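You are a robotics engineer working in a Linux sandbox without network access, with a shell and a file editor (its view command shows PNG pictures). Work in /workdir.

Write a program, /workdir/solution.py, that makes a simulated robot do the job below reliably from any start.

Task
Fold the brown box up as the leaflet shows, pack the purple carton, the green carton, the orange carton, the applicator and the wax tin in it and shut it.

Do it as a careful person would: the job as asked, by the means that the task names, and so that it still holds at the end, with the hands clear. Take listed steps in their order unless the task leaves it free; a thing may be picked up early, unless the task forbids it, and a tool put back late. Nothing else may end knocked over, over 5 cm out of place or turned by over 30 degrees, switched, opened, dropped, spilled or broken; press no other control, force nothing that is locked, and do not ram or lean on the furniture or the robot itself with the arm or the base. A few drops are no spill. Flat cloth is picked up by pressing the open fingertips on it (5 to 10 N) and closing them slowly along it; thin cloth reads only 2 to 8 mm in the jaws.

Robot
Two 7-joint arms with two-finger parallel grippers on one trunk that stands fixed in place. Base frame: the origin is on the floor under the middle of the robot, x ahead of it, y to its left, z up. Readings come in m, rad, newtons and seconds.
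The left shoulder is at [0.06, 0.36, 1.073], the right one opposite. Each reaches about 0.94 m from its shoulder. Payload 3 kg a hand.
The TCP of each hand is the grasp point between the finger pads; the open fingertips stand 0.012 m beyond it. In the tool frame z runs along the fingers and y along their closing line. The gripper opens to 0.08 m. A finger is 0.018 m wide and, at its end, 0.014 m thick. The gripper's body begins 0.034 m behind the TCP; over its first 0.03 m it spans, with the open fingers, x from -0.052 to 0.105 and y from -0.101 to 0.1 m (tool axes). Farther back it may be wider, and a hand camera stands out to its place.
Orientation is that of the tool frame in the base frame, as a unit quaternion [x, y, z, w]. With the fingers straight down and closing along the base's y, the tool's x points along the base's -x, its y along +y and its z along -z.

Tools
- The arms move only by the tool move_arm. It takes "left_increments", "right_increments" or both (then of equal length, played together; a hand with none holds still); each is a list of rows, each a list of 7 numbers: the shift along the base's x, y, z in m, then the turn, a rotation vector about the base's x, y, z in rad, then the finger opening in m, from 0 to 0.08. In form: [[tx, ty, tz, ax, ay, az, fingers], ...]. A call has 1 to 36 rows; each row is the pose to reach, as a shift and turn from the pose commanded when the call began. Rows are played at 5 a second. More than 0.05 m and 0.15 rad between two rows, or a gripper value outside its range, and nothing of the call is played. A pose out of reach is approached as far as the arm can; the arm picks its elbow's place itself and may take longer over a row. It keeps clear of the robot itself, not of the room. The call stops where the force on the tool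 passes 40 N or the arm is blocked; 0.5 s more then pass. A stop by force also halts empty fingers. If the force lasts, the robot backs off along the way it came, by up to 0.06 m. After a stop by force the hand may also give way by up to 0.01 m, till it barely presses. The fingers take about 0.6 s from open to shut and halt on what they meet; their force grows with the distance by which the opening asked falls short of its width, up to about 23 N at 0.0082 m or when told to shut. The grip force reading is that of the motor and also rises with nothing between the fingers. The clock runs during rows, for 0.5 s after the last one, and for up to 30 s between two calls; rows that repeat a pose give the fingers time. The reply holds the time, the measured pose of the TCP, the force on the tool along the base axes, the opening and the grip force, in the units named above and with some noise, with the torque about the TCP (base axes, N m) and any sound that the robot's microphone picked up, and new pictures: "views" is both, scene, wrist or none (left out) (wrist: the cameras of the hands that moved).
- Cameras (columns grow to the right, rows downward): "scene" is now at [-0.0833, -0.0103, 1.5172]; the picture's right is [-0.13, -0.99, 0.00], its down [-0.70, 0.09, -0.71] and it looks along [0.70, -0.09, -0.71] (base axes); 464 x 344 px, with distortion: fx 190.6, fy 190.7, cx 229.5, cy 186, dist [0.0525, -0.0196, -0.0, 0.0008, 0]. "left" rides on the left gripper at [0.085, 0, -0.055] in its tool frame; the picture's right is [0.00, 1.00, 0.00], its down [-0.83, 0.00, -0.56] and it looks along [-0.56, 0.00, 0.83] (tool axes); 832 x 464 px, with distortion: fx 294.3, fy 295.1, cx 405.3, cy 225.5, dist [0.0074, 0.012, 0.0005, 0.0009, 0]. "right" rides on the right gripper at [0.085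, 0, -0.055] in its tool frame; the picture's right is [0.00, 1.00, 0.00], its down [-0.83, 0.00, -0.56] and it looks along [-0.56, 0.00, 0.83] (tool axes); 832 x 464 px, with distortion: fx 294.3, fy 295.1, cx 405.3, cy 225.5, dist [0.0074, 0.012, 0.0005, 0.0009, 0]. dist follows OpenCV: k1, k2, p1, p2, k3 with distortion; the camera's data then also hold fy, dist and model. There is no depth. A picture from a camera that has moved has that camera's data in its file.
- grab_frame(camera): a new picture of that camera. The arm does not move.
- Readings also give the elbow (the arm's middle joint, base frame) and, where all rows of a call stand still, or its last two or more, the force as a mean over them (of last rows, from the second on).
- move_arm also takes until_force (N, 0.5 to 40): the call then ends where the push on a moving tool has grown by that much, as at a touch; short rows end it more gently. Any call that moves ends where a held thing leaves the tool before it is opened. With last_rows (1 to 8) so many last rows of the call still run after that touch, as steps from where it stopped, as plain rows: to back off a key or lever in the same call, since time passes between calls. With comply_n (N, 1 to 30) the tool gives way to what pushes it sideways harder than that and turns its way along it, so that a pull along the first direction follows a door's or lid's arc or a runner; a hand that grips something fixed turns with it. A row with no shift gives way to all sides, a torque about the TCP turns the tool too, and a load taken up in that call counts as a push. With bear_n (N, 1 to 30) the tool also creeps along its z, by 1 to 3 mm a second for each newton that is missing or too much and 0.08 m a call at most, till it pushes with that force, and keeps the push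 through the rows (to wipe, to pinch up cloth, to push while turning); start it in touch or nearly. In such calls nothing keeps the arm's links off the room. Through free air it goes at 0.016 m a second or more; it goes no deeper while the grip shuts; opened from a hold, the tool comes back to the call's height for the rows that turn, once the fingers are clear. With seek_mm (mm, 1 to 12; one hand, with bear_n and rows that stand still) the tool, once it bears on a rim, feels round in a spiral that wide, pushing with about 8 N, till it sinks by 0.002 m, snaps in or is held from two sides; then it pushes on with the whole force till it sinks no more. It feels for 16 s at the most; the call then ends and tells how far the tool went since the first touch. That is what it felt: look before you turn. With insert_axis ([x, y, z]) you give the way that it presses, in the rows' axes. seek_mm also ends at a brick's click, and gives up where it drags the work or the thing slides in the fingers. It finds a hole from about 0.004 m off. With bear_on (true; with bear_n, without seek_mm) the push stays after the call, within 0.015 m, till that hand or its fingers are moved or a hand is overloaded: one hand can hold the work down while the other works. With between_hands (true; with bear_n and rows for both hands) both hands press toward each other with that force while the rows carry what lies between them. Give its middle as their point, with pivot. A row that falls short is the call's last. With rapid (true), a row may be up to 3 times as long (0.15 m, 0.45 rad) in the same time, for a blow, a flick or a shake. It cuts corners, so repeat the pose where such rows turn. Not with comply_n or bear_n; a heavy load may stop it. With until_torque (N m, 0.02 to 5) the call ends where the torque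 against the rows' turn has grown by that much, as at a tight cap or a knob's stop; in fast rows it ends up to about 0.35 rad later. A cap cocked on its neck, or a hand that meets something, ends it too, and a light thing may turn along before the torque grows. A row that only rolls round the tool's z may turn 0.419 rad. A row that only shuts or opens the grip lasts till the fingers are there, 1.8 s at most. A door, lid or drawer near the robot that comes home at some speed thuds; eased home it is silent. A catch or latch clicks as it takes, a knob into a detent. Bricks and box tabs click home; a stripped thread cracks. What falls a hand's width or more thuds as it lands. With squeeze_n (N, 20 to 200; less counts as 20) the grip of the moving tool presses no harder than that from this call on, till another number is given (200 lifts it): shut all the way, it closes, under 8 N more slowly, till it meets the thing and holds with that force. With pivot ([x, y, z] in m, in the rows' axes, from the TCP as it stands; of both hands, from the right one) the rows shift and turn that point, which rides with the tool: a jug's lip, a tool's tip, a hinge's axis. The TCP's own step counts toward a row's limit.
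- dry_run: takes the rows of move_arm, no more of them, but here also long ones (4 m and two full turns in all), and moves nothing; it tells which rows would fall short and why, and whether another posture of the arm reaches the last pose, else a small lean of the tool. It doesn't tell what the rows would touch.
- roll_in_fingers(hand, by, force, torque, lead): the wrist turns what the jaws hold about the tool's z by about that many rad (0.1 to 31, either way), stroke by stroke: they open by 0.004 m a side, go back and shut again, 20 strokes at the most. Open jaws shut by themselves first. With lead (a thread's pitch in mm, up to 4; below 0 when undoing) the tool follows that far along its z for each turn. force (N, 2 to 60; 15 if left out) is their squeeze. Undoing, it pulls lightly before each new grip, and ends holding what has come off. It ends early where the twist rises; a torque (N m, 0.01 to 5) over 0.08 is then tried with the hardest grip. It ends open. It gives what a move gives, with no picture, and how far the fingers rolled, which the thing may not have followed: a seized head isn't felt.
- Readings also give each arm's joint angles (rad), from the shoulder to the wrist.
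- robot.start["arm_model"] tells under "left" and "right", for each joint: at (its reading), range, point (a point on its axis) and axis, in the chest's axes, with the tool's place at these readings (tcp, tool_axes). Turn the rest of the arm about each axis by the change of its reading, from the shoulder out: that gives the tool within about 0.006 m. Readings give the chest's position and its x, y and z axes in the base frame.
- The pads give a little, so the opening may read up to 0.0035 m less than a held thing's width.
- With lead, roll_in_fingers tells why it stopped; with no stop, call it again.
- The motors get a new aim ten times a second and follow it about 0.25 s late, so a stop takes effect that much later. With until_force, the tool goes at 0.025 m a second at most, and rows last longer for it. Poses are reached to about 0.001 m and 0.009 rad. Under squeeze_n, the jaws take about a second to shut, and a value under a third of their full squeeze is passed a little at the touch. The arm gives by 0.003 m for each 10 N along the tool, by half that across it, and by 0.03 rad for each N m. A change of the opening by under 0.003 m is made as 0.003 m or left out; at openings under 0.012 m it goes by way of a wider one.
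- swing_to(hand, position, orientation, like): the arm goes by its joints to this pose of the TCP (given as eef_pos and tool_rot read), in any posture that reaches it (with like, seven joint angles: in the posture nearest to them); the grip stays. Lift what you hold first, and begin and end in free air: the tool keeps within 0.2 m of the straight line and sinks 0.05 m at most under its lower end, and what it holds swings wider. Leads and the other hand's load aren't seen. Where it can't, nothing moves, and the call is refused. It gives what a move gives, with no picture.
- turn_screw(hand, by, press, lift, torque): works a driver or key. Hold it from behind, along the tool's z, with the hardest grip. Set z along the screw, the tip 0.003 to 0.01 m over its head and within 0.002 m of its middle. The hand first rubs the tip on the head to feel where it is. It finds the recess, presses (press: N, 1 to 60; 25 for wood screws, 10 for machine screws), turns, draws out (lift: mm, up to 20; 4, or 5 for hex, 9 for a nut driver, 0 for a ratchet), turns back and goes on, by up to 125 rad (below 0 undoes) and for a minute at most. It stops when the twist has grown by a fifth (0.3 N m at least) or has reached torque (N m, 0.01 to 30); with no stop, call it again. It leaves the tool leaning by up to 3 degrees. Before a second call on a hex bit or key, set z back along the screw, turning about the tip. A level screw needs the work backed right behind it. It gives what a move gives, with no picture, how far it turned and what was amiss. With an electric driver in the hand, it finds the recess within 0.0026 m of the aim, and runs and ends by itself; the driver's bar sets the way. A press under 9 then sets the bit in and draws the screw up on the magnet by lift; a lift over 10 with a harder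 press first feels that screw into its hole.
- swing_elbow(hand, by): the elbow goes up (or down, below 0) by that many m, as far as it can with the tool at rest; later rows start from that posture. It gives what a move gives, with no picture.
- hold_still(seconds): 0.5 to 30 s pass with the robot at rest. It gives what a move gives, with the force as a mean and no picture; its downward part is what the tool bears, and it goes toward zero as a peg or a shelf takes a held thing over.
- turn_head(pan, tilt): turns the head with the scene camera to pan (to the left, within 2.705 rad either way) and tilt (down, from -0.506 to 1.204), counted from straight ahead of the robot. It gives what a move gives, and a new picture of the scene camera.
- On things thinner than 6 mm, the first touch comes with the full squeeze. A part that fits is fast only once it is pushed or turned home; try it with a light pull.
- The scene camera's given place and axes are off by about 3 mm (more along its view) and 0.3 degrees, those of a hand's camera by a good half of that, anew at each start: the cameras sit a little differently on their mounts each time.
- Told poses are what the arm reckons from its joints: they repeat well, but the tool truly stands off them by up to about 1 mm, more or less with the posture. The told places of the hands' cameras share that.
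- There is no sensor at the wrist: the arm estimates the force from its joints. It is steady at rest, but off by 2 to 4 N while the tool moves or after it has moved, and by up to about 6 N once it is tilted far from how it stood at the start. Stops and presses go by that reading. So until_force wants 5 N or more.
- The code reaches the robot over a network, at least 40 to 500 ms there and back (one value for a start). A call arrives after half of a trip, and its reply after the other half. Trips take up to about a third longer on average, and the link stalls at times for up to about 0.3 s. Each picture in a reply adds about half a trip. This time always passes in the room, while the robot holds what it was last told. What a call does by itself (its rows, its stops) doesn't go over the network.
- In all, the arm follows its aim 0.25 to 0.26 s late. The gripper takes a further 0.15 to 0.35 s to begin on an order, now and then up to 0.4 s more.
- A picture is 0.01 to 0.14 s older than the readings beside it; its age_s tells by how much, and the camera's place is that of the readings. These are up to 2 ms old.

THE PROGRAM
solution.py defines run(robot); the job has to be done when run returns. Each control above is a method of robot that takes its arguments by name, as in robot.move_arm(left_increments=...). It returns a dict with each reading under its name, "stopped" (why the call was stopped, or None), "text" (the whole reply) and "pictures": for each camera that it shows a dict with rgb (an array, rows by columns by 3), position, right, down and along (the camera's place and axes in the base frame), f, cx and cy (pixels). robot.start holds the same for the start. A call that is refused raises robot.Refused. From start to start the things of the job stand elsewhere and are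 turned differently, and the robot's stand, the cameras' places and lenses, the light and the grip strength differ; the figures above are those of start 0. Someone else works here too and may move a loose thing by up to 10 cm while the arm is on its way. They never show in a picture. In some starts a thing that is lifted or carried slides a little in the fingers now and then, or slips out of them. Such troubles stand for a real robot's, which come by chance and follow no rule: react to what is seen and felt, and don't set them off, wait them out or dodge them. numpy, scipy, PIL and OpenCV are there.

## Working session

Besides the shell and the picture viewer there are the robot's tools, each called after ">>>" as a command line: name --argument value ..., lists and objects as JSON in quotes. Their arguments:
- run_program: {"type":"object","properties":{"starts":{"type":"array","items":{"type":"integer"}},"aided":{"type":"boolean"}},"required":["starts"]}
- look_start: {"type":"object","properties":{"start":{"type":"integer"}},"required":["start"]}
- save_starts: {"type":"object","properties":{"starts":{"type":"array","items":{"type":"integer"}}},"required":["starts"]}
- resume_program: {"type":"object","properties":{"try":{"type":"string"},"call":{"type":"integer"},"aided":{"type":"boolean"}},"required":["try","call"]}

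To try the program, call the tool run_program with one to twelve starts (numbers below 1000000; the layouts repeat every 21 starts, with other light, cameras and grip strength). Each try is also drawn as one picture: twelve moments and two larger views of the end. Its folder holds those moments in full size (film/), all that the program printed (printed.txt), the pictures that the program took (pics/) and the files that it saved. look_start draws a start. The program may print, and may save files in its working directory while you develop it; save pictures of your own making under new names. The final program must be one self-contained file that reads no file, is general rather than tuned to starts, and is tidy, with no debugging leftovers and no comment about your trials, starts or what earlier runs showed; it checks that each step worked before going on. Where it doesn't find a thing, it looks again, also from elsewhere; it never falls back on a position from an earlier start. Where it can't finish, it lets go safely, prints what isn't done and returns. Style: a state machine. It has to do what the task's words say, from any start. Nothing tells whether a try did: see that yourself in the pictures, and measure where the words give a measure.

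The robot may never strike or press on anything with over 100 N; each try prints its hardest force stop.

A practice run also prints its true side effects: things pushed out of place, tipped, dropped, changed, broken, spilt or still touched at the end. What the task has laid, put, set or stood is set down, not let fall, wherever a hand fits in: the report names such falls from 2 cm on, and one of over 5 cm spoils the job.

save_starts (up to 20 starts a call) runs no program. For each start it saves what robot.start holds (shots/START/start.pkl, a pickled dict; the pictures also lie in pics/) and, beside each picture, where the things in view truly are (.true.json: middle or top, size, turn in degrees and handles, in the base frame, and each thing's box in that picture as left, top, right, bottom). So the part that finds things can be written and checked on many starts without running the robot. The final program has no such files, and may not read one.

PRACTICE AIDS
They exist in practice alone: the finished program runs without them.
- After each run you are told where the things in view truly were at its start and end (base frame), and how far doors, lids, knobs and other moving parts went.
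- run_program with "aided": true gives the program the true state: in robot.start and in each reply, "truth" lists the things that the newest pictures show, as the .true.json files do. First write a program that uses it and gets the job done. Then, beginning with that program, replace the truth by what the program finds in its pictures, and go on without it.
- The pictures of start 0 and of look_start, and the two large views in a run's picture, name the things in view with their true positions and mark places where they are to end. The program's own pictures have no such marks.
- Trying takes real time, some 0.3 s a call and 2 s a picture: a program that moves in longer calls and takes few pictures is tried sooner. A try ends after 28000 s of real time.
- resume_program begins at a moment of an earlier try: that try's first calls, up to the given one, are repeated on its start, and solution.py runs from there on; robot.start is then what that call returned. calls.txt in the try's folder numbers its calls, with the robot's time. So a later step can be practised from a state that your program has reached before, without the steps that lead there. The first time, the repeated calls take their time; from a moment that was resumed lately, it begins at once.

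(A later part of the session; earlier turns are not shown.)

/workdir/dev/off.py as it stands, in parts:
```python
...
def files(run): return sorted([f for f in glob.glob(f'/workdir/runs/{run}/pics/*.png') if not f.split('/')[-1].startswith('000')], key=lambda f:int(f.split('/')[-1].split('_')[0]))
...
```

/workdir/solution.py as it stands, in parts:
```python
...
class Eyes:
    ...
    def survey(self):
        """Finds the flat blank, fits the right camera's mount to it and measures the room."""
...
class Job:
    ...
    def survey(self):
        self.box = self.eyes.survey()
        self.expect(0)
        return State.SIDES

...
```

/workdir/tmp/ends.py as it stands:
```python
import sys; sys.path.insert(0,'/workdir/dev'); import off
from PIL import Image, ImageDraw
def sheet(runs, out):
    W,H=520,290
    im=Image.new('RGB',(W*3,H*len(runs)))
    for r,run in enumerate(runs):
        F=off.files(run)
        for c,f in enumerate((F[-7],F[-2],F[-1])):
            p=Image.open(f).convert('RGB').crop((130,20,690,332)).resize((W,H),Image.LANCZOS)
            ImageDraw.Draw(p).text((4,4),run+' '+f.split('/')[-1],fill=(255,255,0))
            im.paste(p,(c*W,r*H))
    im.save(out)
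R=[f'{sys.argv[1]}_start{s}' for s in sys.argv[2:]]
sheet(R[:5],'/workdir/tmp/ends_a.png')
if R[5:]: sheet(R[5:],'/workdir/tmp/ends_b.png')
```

View /workdir/tmp/ends_a.png

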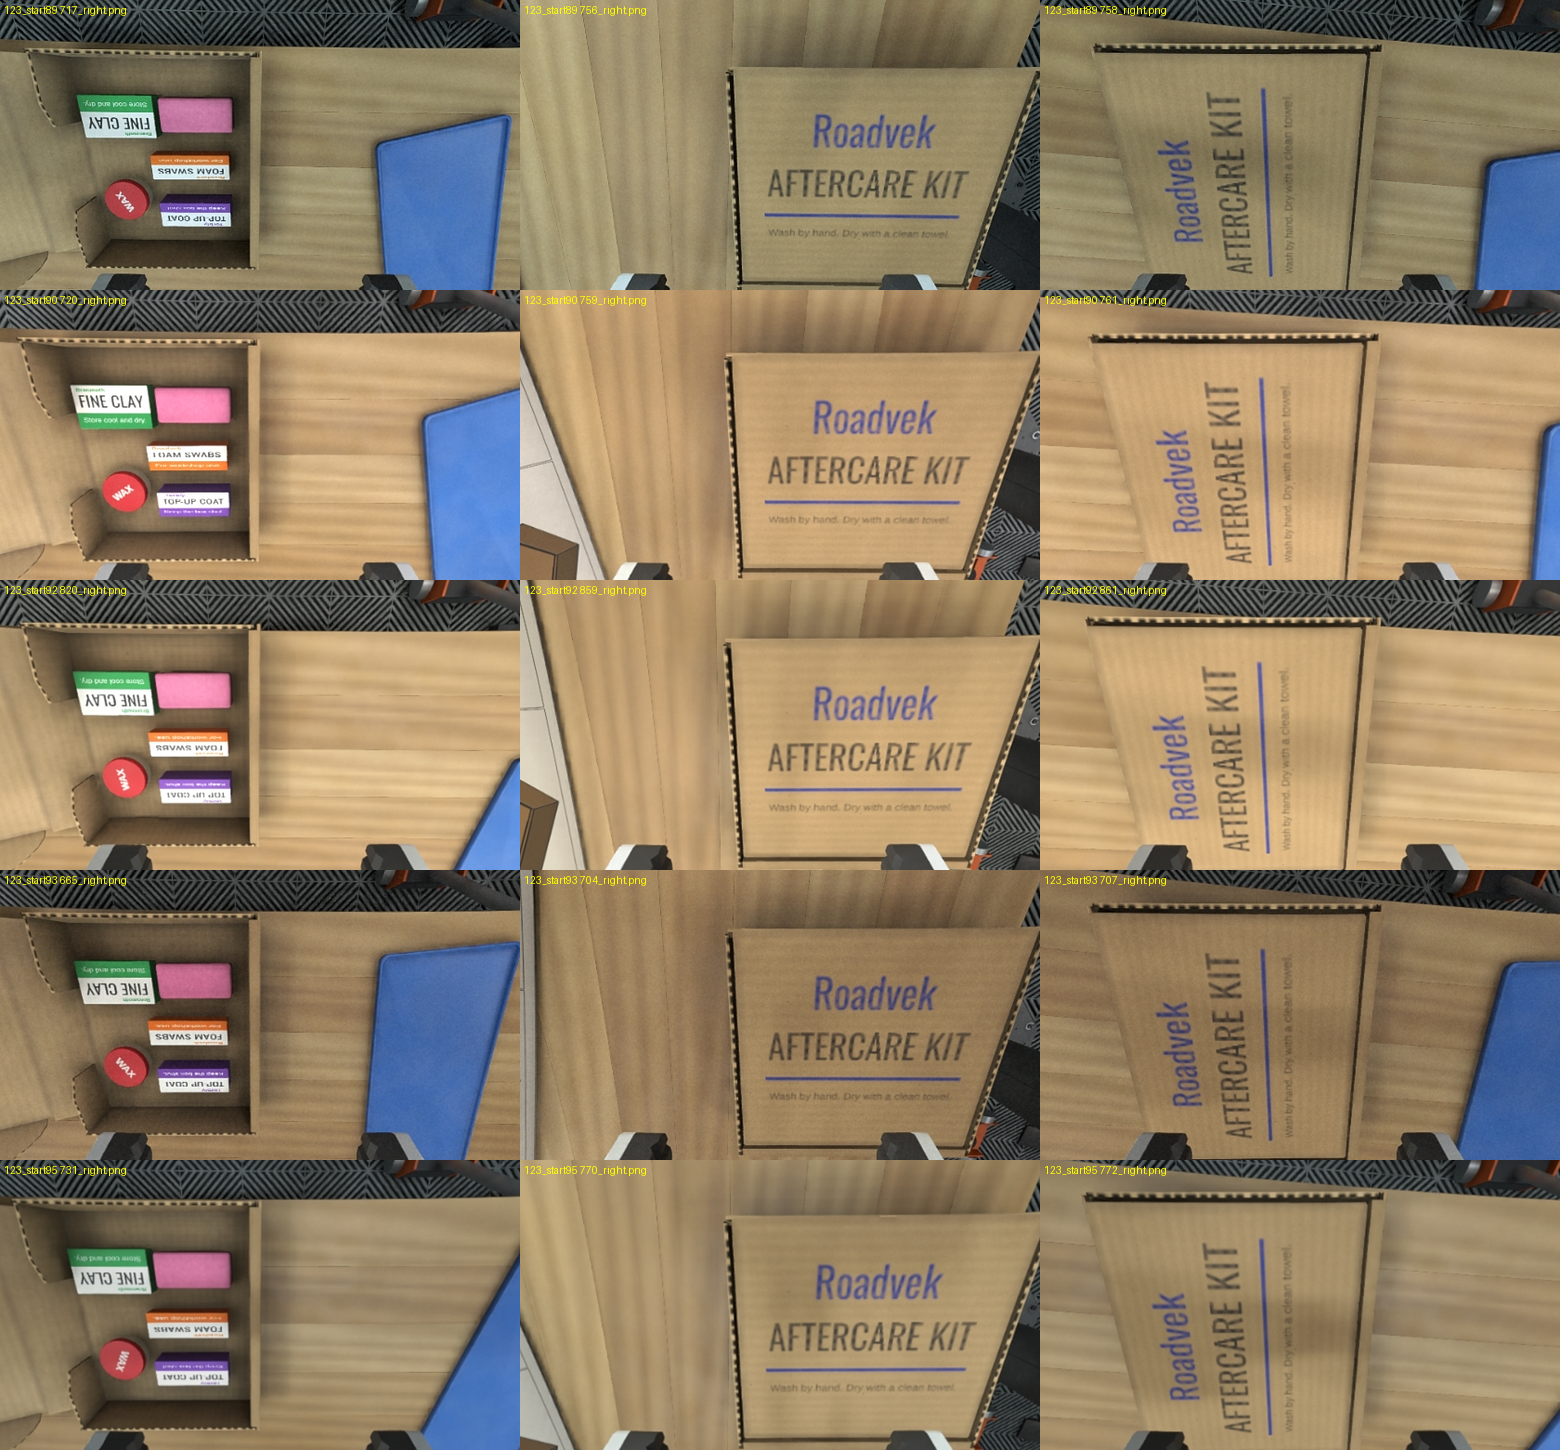

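View /workdir/tmp/ends_b.png

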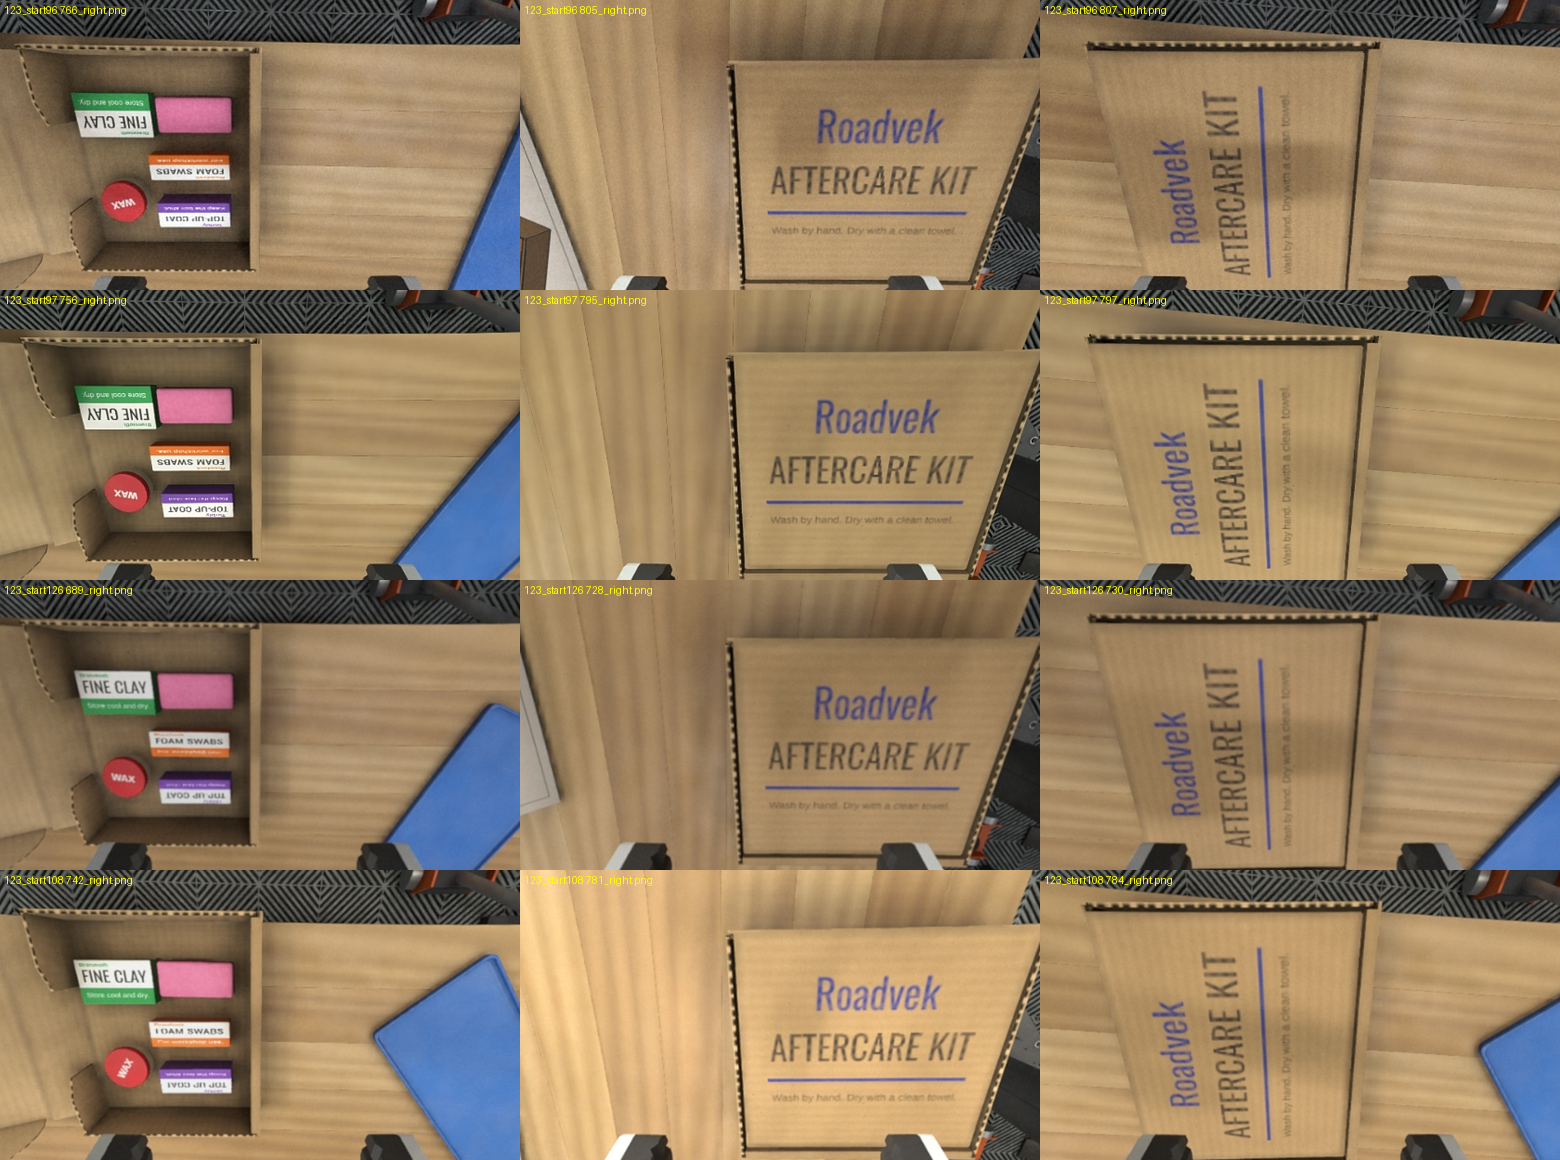

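```bash
cd /workdir; for s in 94 112; do ls runs/123_start$s/pics | grep png | tr '\n' ' '; echo; done
```

```text
000_left.png 000_right.png 000_scene.png 002_right.png 005_right.png 008_right.png 011_right.png 014_right.png 020_left.png 
000_left.png 000_right.png 000_scene.png 002_right.png 005_right.png 007_right.png 010_right.png 014_right.png 020_left.png 
```

>>> run_program --starts '[115,133]' --aided false

```text
start 115: the program ran to its end; ended at 2023 s after 744 calls; force stops 5, the hardest at 48 N; side effects: none; picture: runs/124_start115/film.png
truly, at the start (base frame, m): brown box middle [0.669, -0.189, 0.741], turned 159.0 degrees; purple carton middle [0.686, 0.147, 0.757], turned -77.0 degrees; brown box inside top [0.668, -0.191, 0.743], turned 159.0 degrees; green carton middle [0.749, 0.161, 0.753], turned -77.0 degrees; orange carton middle [0.812, 0.175, 0.754], turned -77.0 degrees; applicator middle [0.869, 0.189, 0.755], turned -77.0 degrees; wax tin middle [0.932, 0.203, 0.754], turned -77.0 degrees; brown box right back ear middle [0.507, -0.252, 0.741], turned to 0.0 degrees (shut 90.0, open 0.0); brown box right side middle [0.55, -0.142, 0.741], turned to 0.0 degrees (shut 90.0, open 0.0); brown box right lid wing middle [0.473, -0.364, 0.741], turned to 0.0 degrees (shut 90.0, open 0.0); brown box back wall middle [0.626, -0.299, 0.741], turned to -0.0 degrees (shut 90.0, open 0.0); brown box lid middle [0.584, -0.404, 0.741], turned to -0.0 degrees (shut 90.0, open 0.0); brown box right front ear middle [0.593, -0.033, 0.741], turned to -0.0 degrees (shut 90.0, open 0.0); brown box front wall middle [0.712, -0.079, 0.741], turned to -0.0 degrees (shut 90.0, open 0.0); brown box left back ear middle [0.745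, -0.345, 0.741], turned to 0.0 degrees (shut 90.0, open 0.0); blue goods tray middle [0.808, 0.175, 0.744], turned -77.0 degrees
truly, at the end (base frame, m): wax tin middle [0.68, -0.231, 0.753], turned -148.0 degrees; teal towel middle [0.698, -0.72, 0.759], its own corners [[0.714, -0.713, 0.741], [0.76, -0.8, 0.741], [0.714, -0.752, 0.791], [0.6, -0.624, 0.741]], 29% lying open; brown box back wall middle [0.643, -0.276, 0.768], turned to 90.5 degrees (shut 90.0, open 0.0)
truly, parts that move: brown box right back ear turns from 90 (shut) to 0 (open) degrees: 0 at the start, -20.8 to 148.4 on the way, 90 at the end; brown box right side turns from 90 (shut) to 0 (open) degrees: 0 at the start, -0.1 to 143.8 on the way, 89.3 at the end; brown box right lid wing turns from 90 (shut) to 0 (open) degrees: 0 at the start, 0 to 97.6 on the way, 88 at the end; brown box back wall turns from 90 (shut) to 0 (open) degrees: -0 at the start, -1.4 to 90.5 on the way, 90.5 at the end; brown box lid turns from 90 (shut) to 0 (open) degrees: -0 at the start, -0.8 to 90.6 on the way, 90.6 at the end; brown box right front ear turns from 90 (shut) to 0 (open) degrees: -0 at the start, -20.8 to 141.2 on the way, 89.6 at the end; brown box front wall turns from 90 (shut) to 0 (open) degrees: -0 at the start, -0.2 to 90.5 on the way, 89.5 at the end; brown box left back ear turns from 90 (shut) to 0 (open) degrees: 0 at the start, -10.5 to 145.9 on the way, 90 at the end

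start 133: the program ran to its end; ended at 1982 s after 730 calls; force stops 1, the hardest at 40 N; side effects: none; picture: runs/124_start133/film.png
truly, at the start (base frame, m): brown box middle [0.719, -0.225, 0.741], turned -180.0 degrees; purple carton middle [0.861, 0.108, 0.757], turned 58.0 degrees; brown box inside top [0.719, -0.226, 0.743], turned -180.0 degrees; green carton middle [0.806, 0.143, 0.753], turned 58.0 degrees; orange carton middle [0.752, 0.177, 0.754], turned 58.0 degrees; applicator middle [0.702, 0.208, 0.755], turned 58.0 degrees; wax tin middle [0.647, 0.243, 0.754], turned 58.0 degrees; blue goods tray middle [0.755, 0.174, 0.744], turned 58.0 degrees; brown box right side middle [0.59, -0.225, 0.741], turned to 0.0 degrees (shut 90.0, open 0.0); brown box right front ear middle [0.591, -0.107, 0.741], turned to -0.0 degrees (shut 90.0, open 0.0); brown box right back ear middle [0.591, -0.342, 0.741], turned to 0.0 degrees (shut 90.0, open 0.0); brown box front wall middle [0.719, -0.106, 0.741], turned to -0.0 degrees (shut 90.0, open 0.0); brown box back wall middle [0.719, -0.343, 0.741], turned to -0.0 degrees (shut 90.0, open 0.0); brown box wall top middle [0.719, -0.077, 0.741], turned to -0.0 degrees (shut 90.0, open 0.0); brown box inner wall middle [0.719, -0.047, 0.741], turned to -0.0 degrees (shut 90.0, open 0.0); brown box left side middle [0.847, -0.225, 0.741], turned to 0.0 degrees (shut 90.0, open 0.0)
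truly, at the end (base frame, m): brown box middle [0.679, -0.186, 0.741], turned -176.0 degrees; wax tin middle [0.722, -0.235, 0.753], turned 76.0 degrees; teal towel middle [0.748, -0.72, 0.759], its own corners [[0.764, -0.713, 0.741], [0.81, -0.8, 0.741], [0.764, -0.752, 0.791], [0.65, -0.624, 0.741]], 29% lying open; blue goods tray middle [0.755, 0.174, 0.744], turned 58.0 degrees
truly, parts that move: brown box right side turns from 90 (shut) to 0 (open) degrees: 0 at the start, 0 to 144.5 on the way, 89.4 at the end; brown box right front ear turns from 90 (shut) to 0 (open) degrees: -0 at the start, -22.9 to 139.8 on the way, 89.6 at the end; brown box right back ear turns from 90 (shut) to 0 (open) degrees: 0 at the start, -22.9 to 151.6 on the way, 90 at the end; brown box front wall turns from 90 (shut) to 0 (open) degrees: -0 at the start, -0.1 to 90.5 on the way, 89.5 at the end; brown box back wall turns from 90 (shut) to 0 (open) degrees: -0 at the start, -1.4 to 90.5 on the way, 90.5 at the end; brown box wall top turns from 90 (shut) to 0 (open) degrees: -0 at the start, -0.1 to 109.9 on the way, 90.4 at the end; brown box inner wall turns from 90 (shut) to 0 (open) degrees: -0 at the start, -2.6 to 109.4 on the way, 88.9 at the end; brown box left side turns from 90 (shut) to 0 (open) degrees: 0 at the start, 0 to 141.4 on the way, 89.4 at the end
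```

```bash
cd /workdir; cmp solution.py keep/final_v5.py && echo same; wc -c runs/124_*/printed.txt; python3 tmp/ends.py 124 115 133; free -m | head -2
cat > tmp/mem.py <<'E'
import sys,resource; sys.path[:0]=['/workdir','/workdir/dev']
import solution as S, off
print('import',resource.getrusage(0).ru_maxrss//1024,'MB')
for run in ('123_start94','123_start112'):
    m,room=off.survey(S,run); print(run,'survey ok, edge',round(room.edge,3),'peak',resource.getrusage(0).ru_maxrss//1024,'MB')
E
python3 tmp/mem.py
cat > tmp/picks.py <<'E'
# looks in the packing phase: a try without repeats has 10 moves
import sys,glob,os; sys.path.insert(0,'/workdir/dev'); import off
num=lambda f:int(os.path.basename(f).split('_')[0])
for d in sorted(glob.glob('/workdir/runs/12[234]_*')):
    run=os.path.basename(d)
    if not os.path.exists(d+'/calls.txt'): continue
    F=off.files(run); first=[i for i,f in enumerate(F) if 'left' in f][1]
    print(run,''.join('L' if 'left' in f else 'r' for f in F[first-2:-6]))
E
python3 tmp/picks.py
```

```text
same
0 runs/124_start115/printed.txt
0 runs/124_start133/printed.txt
0 total
               total        used        free      shared  buff/cache   available
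Mem:            3984         383        3617          13         213        3600
import 80 MB
123_start94 survey ok, edge 0.52 peak 487 MB
123_start112 survey ok, edge 0.568 peak 487 MB
122_start77 rrLLrrLrrrLLrrLrrrLLrrLrrrLLrrLrrrLLrrrrr
122_start78 rrLrrrLrrrLLrrLrrrLLrrLrrrLLrrrrr
122_start79 rrLLrrLrrrLLrrLrrrLLrrLrrrLLrrLrrrLLrrrrr
122_start80 rrLLrrLLrrLrrrLLrrLrrrLLrrLrrrLLrrLrrrLLrrLrrrrr
122_start81 rrLLrrLrrrLLrrLLrrLrrrLLrrLrrrLLrrLrrrLLrrrrr
122_start82 rrLrrrrrLrrrrrLrrrrrLrrrrrLrrrrr
122_start83 rrLLrrLrrrLLrrLrrrLLrrLrrrLLrrLrrrLLrrrrr
122_start85 rrLLrrLrrrLLrrLrrrLLrrLrrrLLrrLrrrLLrrrrr
122_start86 rrLLrrLrrrLLrrLrrrLLrrLrrrLLrrLLrrLrrrLLrrrrr
122_start88 rrLrrrLrrrLLrrLrrrLLLrrLrrrLLrrrrr
123_start108 rrLrrrrrLrrrrrLrrrrrrrrrrr
123_start126 rrLLrrLrrrLLrrrrrLrrrrrLrrrrrLrrrrr
123_start89 rrLrrrLrrrLrrrLLrrLrrrLLrrrrr
123_start90 rrLLrrrrrLrrrrrLrrrrrLrrrrrLrrrrr
123_start92 rrLLrrLrrrLLrrLrrrLLrrLrrrLLrrLrrrLLrrrrr
123_start93 rrLrrrLLrrLrrrLLrrLrrrLLrrLrrrLLrrrrr
123_start95 rrLLLrrLrrrLLrrLrrrLLrrLLrrLrrrLLrrLrrrLLrrrrr
123_start96 rrLLrrLrrrrrLrrrrrLrrrrrLrrrrrLrrrrr
123_start97 rrLLrrLrrrLLLrrLrrrLLrrLrrrLLrrLrrrLLrrrrr
124_start115 rrLLrrLrrrLLrrLrrrLLrrLrrrLLrrLrrrLLrrrrr
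124_start133 rrLLrrLrrrLLrrLrrrLLrrLrrrLLrrLrrrLLrrrrr
```

View /workdir/tmp/ends_a.png

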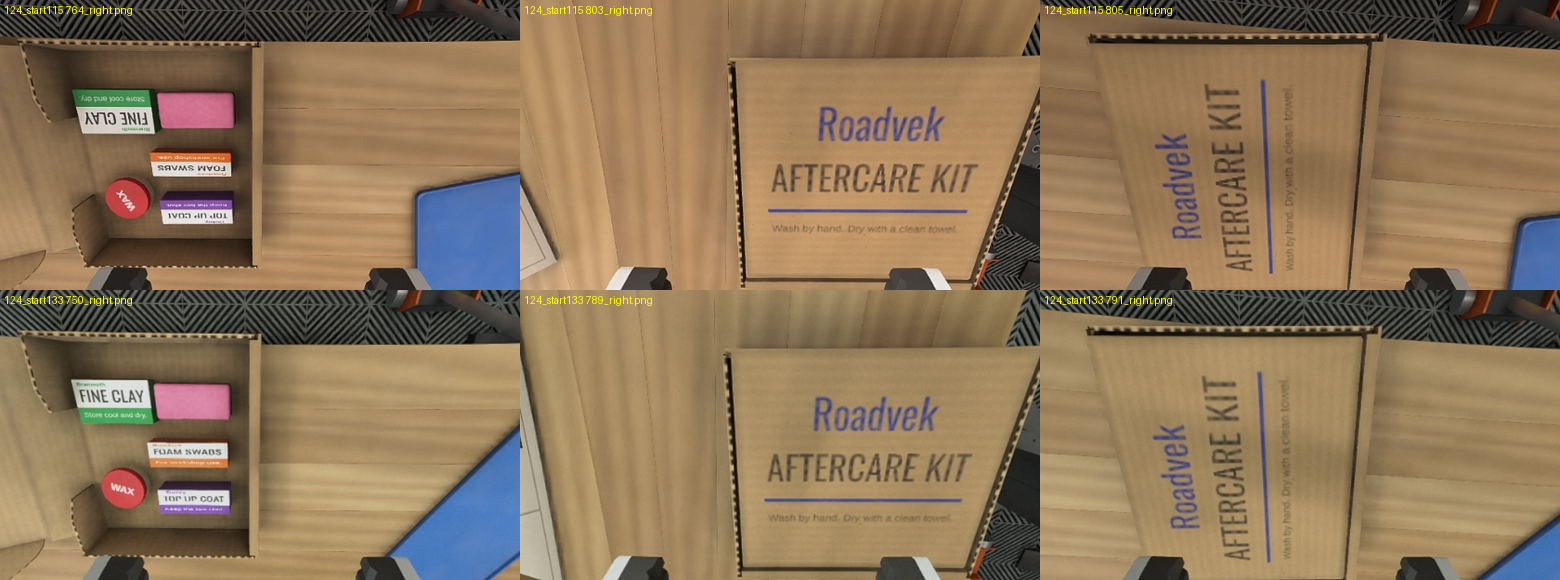

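```bash
cd /workdir; cmp solution.py keep/final_v5.py && echo same; wc -l solution.py; awk 'length>120' solution.py | wc -l; grep -n -i -E "open\(|pickle|truth|imwrite|np\.save|\.save\(|start [0-9]|trial|debug|earlier run" solution.py | head; python3 -c "import ast;ast.parse(open('solution.py').read());print('ok')"
```

```text
same
2046 solution.py
0
ok
```

```bash
cd /workdir; sed -n 1,80p solution.py; echo ...; tail -n 120 solution.py
```

```text
"""Folds a mailer box from its flat blank, packs five goods in it and shuts it.

The job is a state machine (class Job). Each state makes one move (class Hands), looks at the
outcome through the wrist cameras (class Eyes) and picks the next state from what it sees.

Places in the room are in metres. Places on the box are in millimetres, in its own axes: X points
to the side wall nearest the robot, Y to the lid, Z up. Angles are in degrees unless noted.
"""
import collections
import contextlib
import enum
import functools
import itertools
import math
import re

import cv2
import numpy as np
from scipy.spatial.transform import Rotation as Rot

LEFT, RIGHT = 'left', 'right'
OTHER = {LEFT: RIGHT, RIGHT: LEFT}
UP = np.array([0.0, 0.0, 1.0])
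TABLE = 0.74        # height of the table top
TIP = 0.012         # from the TCP to the fingertips
CARD = 3.0          # thickness of the card, mm
FLAT = 3.8          # a panel folded less than this lies on the table
REACH = 0.712       # longest usable stretch of an arm
SHOULDER = {LEFT: np.array([0.06, 0.36, 1.073]), RIGHT: np.array([0.06, -0.36, 1.073])}
WRIST_MIDDLE = {LEFT: -1.45, RIGHT: 1.3}    # middle of each hand's range of turn, rad


class Setback(Exception):
    """A move or a look went wrong; the state may be tried again."""


# ---------------------------------------------------------------------------- geometry

def sind(angle):
    return math.sin(math.radians(angle))


def cosd(angle):
    return math.cos(math.radians(angle))


def tand(angle):
    return math.tan(math.radians(angle))


def atand(y, x):
    return math.degrees(math.atan2(y, x))


def wrap(angle, period=2 * math.pi):
    return (angle + period / 2) % period - period / 2


def unit(v):
    return np.asarray(v, float) / np.linalg.norm(v)


def turn_about(axis, angle):
    return Rot.from_rotvec(np.asarray(axis, float) * math.radians(angle))


def tool_turn(fingers, camera):
    """Orientation with the fingers along one direction and the hand's camera towards another."""
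    z = unit(fingers)
    y = unit(np.cross(z, camera))
    return Rot.from_matrix(np.column_stack([np.cross(y, z), y, z]))


def stretch(hand, tip, turn):
    """How far the arm must stretch to put its fingertips at this pose."""
    z = turn.apply(UP)
    span = tip - 0.219 * z - SHOULDER[hand]
    along = span @ z
    return math.hypot(along, np.linalg.norm(span - along * z) - 0.088)

...
            else:
                continue
            return State.SIDES
        return State.EARS

    def ears(self):
        for ear in BACK_EARS + FRONT_EARS:
            least, most = (40, 105) if ear in BACK_EARS else (72, 138)
            if self.fold_of(ear) < least:
                if not self.bring_to(self.workplace(230, 385), 0, 12, 12, 4):
                    self.fold_held(self.hands.sweep_ear, ear, most)
                return State.EARS
        return State.INNER

    def inner(self):
        if Crease(self.box, 'ridge').fold >= 50:
            return State.FRONT
        if not self.bring_to(self.workplace(230, 385), -70):
            self.bend_on('ridge', -70, 130)
        return State.INNER

    def front(self):
        if self.fold_of('front') > 20:
            self.arms.clicked = False
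            return State.LOCK
        if not self.bring_to(self.workplace(200, 385), -70, 12, 12, 4):
            self.expect(-70, 'front', 'ridge')
            self.hands.press_back_ears(self.box)
            self.hands.pull_front(self.box)
            self.hands.stop_pressing(RIGHT)
        return State.FRONT

    def lock(self):
        """The wall is locked once its tabs have clicked and its ridge is felt at the right height."""
        wall = ['front', 'ridge', 'inner']
        self.expect(-70, *wall, *BACK_EARS)
        if not self.arms.clicked:
            self.hands.roll_front(self.box)
            self.box.folds.update(dict.fromkeys([*wall, *SIDES, *FRONT_EARS], 90.0))
        elif 52.5 < self.hands.press_ridge(self.box) < 57.5:
            self.box.folds.update(dict.fromkeys(wall, 90.0))
            self.expect(150)
            return State.FLAP
        else:
            self.arms.clicked = False
        return State.LOCK

    def flap(self):
        if self.fold_of('flap') >= 99:
            return State.WINGS
        if not self.bring_to(self.workplace(130, 460), 220):
            self.bend_on('flap', 220, 178)
        return State.FLAP

    def wings(self):
        for wing in WINGS:
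            if self.fold_of(wing) < 48:
                if not self.bring_to(self.workplace(130, 460), 220, 20, 50):
                    self.bend_on(wing, 220, 93)
                return State.WINGS
        return State.BACK

    def back(self):
        slope = self.fold_of('back') + self.fold_of('lid')
        if slope > 24:
            self.expect(-50)
            return State.PACK
        if self.bring_to(self.workplace(215, 350), 150, 12, 12, 4):
            return State.BACK
        lacking = [ear for ear in BACK_EARS if self.fold_of(ear) < 76]
        self.expect(100, *lacking or ['back', 'lid'])
        self.arms.park(RIGHT)
        self.hands.grip_near_side(self.box, -30, 18)
        for ear in lacking:
            self.hands.tuck_ear(self.box, ear)
        if not lacking and slope < 9:
            self.hands.lift_lid(self.box)
        elif not lacking:
            self.hands.raise_back(self.box)
        self.hands.release_near_side()
        return State.BACK

    def pack(self):
        """A good that has fallen into the box is taken up again and set down in its place, if that can be done."""
        self.expect(-50)
        self.eyes.fallen |= self.packer.unplaced
        goods = self.eyes.find_goods(self.box, self.packed)
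        self.packed = [good for good in goods if self.box.holds(good.foot)]
        loose = [good for good in goods if not self.box.holds(good.foot)]
        fallen = [good for good in self.packed if good.name in self.packer.unplaced and self.misses[good.name] < 6]
        for good in sorted(fallen + loose, key=lambda good: self.misses[good.name] // 4):   # listed order, unless stuck
            others = [other for other in goods if other is not good] + tray_rim(self.eyes.room.tray)
            if grasp := plan_grasp([RIGHT, LEFT], good, self.box, others):
                self.misses[good.name] += 1
                self.packer.pack(good, grasp, self.box, others)
                self.misses[good.name] = 0
                return State.PACK
        if loose:
            raise Setback(f'the {loose[0].name} is out of reach')
        self.expect(100)
        return State.SHUT

    def shut(self):
        gape = 180 - self.fold_of('back') - self.fold_of('lid')
        self.expect(0, 'back', 'lid')
        if gape < 6 and self.pressed:
            return State.DONE
        self.pressed = False
        if gape < 25:
            self.pressed = self.hands.press_lid(self.box) < 55.2
            self.box.folds.update(back=90.0, lid=90.0 if self.pressed else 75.0)
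        elif (slope := self.hands.shut_lid(self.box)) > 160:
            self.box.folds.update(dict.fromkeys(['back', *WINGS, *BACK_EARS], 90.0), lid=slope - 90)
        else:
            self.box.folds.update(back=60.0, lid=25.0)
        return State.SHUT


def run(robot):
    Job(robot).run()
```

>>> run_program --starts '[94,112]'

```text
start 94: the program ran to its end; ended at 2166 s after 699 calls; force stops 2, the hardest at 40 N; side effects: none; picture: runs/125_start94/film.png
truly, at the start (base frame, m): brown box middle [0.669, -0.189, 0.741], turned 159.0 degrees; purple carton middle [0.686, 0.147, 0.757], turned -77.0 degrees; brown box inside top [0.668, -0.191, 0.743], turned 159.0 degrees; green carton middle [0.749, 0.161, 0.753], turned -77.0 degrees; orange carton middle [0.812, 0.175, 0.754], turned -77.0 degrees; applicator middle [0.869, 0.189, 0.755], turned -77.0 degrees; wax tin middle [0.932, 0.203, 0.754], turned -77.0 degrees; brown box right side middle [0.55, -0.142, 0.741], turned to 0.0 degrees (shut 90.0, open 0.0); brown box right back ear middle [0.507, -0.252, 0.741], turned to 0.0 degrees (shut 90.0, open 0.0); brown box back wall middle [0.626, -0.299, 0.741], turned to -0.0 degrees (shut 90.0, open 0.0); brown box right front ear middle [0.593, -0.033, 0.741], turned to -0.0 degrees (shut 90.0, open 0.0); brown box front wall middle [0.712, -0.079, 0.741], turned to -0.0 degrees (shut 90.0, open 0.0); brown box wall top middle [0.723, -0.051, 0.741], turned to -0.0 degrees (shut 90.0, open 0.0); brown box inner wall middle [0.734, -0.024, 0.741], turned to -0.0 degrees (shut 90.0, open 0.0); brown box left side middle [0.788, -0.236, 0.741], turned to 0.0 degrees (shut 90.0, open 0.0); brown box right lid wing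 middle [0.473, -0.364, 0.741], turned to 0.0 degrees (shut 90.0, open 0.0)
truly, at the end (base frame, m): wax tin middle [0.677, -0.23, 0.753], turned -145.0 degrees; teal towel middle [0.698, -0.72, 0.759], its own corners [[0.714, -0.713, 0.741], [0.76, -0.8, 0.741], [0.714, -0.752, 0.791], [0.6, -0.624, 0.741]], 29% lying open; brown box back wall middle [0.641, -0.273, 0.768], turned to 90.5 degrees (shut 90.0, open 0.0)
truly, parts that move: brown box right side turns from 90 (shut) to 0 (open) degrees: 0 at the start, -0.1 to 143.4 on the way, 89.5 at the end; brown box right back ear turns from 90 (shut) to 0 (open) degrees: 0 at the start, -19.9 to 150.2 on the way, 90 at the end; brown box back wall turns from 90 (shut) to 0 (open) degrees: -0 at the start, -1.6 to 90.5 on the way, 90.5 at the end; brown box right front ear turns from 90 (shut) to 0 (open) degrees: -0 at the start, -19.9 to 138.8 on the way, 89.6 at the end; brown box front wall turns from 90 (shut) to 0 (open) degrees: -0 at the start, -0.2 to 90.5 on the way, 89.5 at the end; brown box wall top turns from 90 (shut) to 0 (open) degrees: -0 at the start, -0 to 102.8 on the way, 89.4 at the end; brown box inner wall turns from 90 (shut) to 0 (open) degrees: -0 at the start, -1.3 to 111.6 on the way, 89.8 at the end; brown box left side turns from 90 (shut) to 0 (open) degrees: 0 at the start, 0 to 141.8 on the way, 89.4 at the end

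start 112: the program ran to its end; ended at 1900 s after 714 calls; force stops 0; side effects: none; picture: runs/125_start112/film.png
truly, at the start (base frame, m): brown box middle [0.719, -0.225, 0.741], turned -180.0 degrees; purple carton middle [0.861, 0.108, 0.757], turned 58.0 degrees; brown box inside top [0.719, -0.226, 0.743], turned -180.0 degrees; green carton middle [0.806, 0.143, 0.753], turned 58.0 degrees; orange carton middle [0.752, 0.177, 0.754], turned 58.0 degrees; applicator middle [0.702, 0.208, 0.755], turned 58.0 degrees; wax tin middle [0.647, 0.243, 0.754], turned 58.0 degrees; blue goods tray middle [0.755, 0.174, 0.744], turned 58.0 degrees; brown box right side middle [0.59, -0.225, 0.741], turned to 0.0 degrees (shut 90.0, open 0.0); brown box right front ear middle [0.591, -0.107, 0.741], turned to -0.0 degrees (shut 90.0, open 0.0); brown box right back ear middle [0.591, -0.342, 0.741], turned to 0.0 degrees (shut 90.0, open 0.0); brown box front wall middle [0.719, -0.106, 0.741], turned to -0.0 degrees (shut 90.0, open 0.0); brown box wall top middle [0.719, -0.077, 0.741], turned to -0.0 degrees (shut 90.0, open 0.0); brown box inner wall middle [0.719, -0.047, 0.741], turned to -0.0 degrees (shut 90.0, open 0.0); brown box back wall middle [0.719, -0.343, 0.741], turned to -0.0 degrees (shut 90.0, open 0.0); brown box right lid wing middle [0.601, -0.46, 0.741], turned to 0.0 degrees (shut 90.0, open 0.0)
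truly, at the end (base frame, m): wax tin middle [0.718, -0.236, 0.753], turned 83.0 degrees; teal towel middle [0.748, -0.72, 0.759], its own corners [[0.764, -0.713, 0.741], [0.81, -0.8, 0.741], [0.764, -0.752, 0.791], [0.65, -0.624, 0.741]], 29% lying open; blue goods tray middle [0.755, 0.174, 0.744], turned 58.0 degrees; brown box back wall middle [0.681, -0.28, 0.768], turned to 90.1 degrees (shut 90.0, open 0.0)
truly, parts that move: brown box right side turns from 90 (shut) to 0 (open) degrees: 0 at the start, -0.1 to 142.1 on the way, 89.3 at the end; brown box right front ear turns from 90 (shut) to 0 (open) degrees: -0 at the start, -16.4 to 141.6 on the way, 89.6 at the end; brown box right back ear turns from 90 (shut) to 0 (open) degrees: 0 at the start, -16.4 to 149.8 on the way, 90.1 at the end; brown box front wall turns from 90 (shut) to 0 (open) degrees: -0 at the start, -0.2 to 90.5 on the way, 89.5 at the end; brown box wall top turns from 90 (shut) to 0 (open) degrees: -0 at the start, -0.1 to 108.5 on the way, 90.1 at the end; brown box inner wall turns from 90 (shut) to 0 (open) degrees: -0 at the start, -2.9 to 109.3 on the way, 89.2 at the end; brown box back wall turns from 90 (shut) to 0 (open) degrees: -0 at the start, -1.5 to 90.1 on the way, 90.1 at the end; brown box right lid wing turns from 90 (shut) to 0 (open) degrees: 0 at the start, 0 to 93.4 on the way, 88 at the end
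```

```bash
cd /workdir; cat runs/125_start94/printed.txt runs/125_start112/printed.txt; python3 tmp/ends.py 125 94 112; ls -la tmp/ends_*.png; cat tmp/picks.py | head -30
```

```text
-rw-r--r-- 1 agent agent 1211057 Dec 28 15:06 tmp/ends_a.png
-rw-r--r-- 1 agent agent 2502181 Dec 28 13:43 tmp/ends_b.png
# looks in the packing phase: a try without repeats has 10 moves
import sys,glob,os; sys.path.insert(0,'/workdir/dev'); import off
num=lambda f:int(os.path.basename(f).split('_')[0])
for d in sorted(glob.glob('/workdir/runs/12[234]_*')):
    run=os.path.basename(d)
    if not os.path.exists(d+'/calls.txt'): continue
    F=off.files(run); first=[i for i,f in enumerate(F) if 'left' in f][1]
    print(run,''.join('L' if 'left' in f else 'r' for f in F[first-2:-6]))
```

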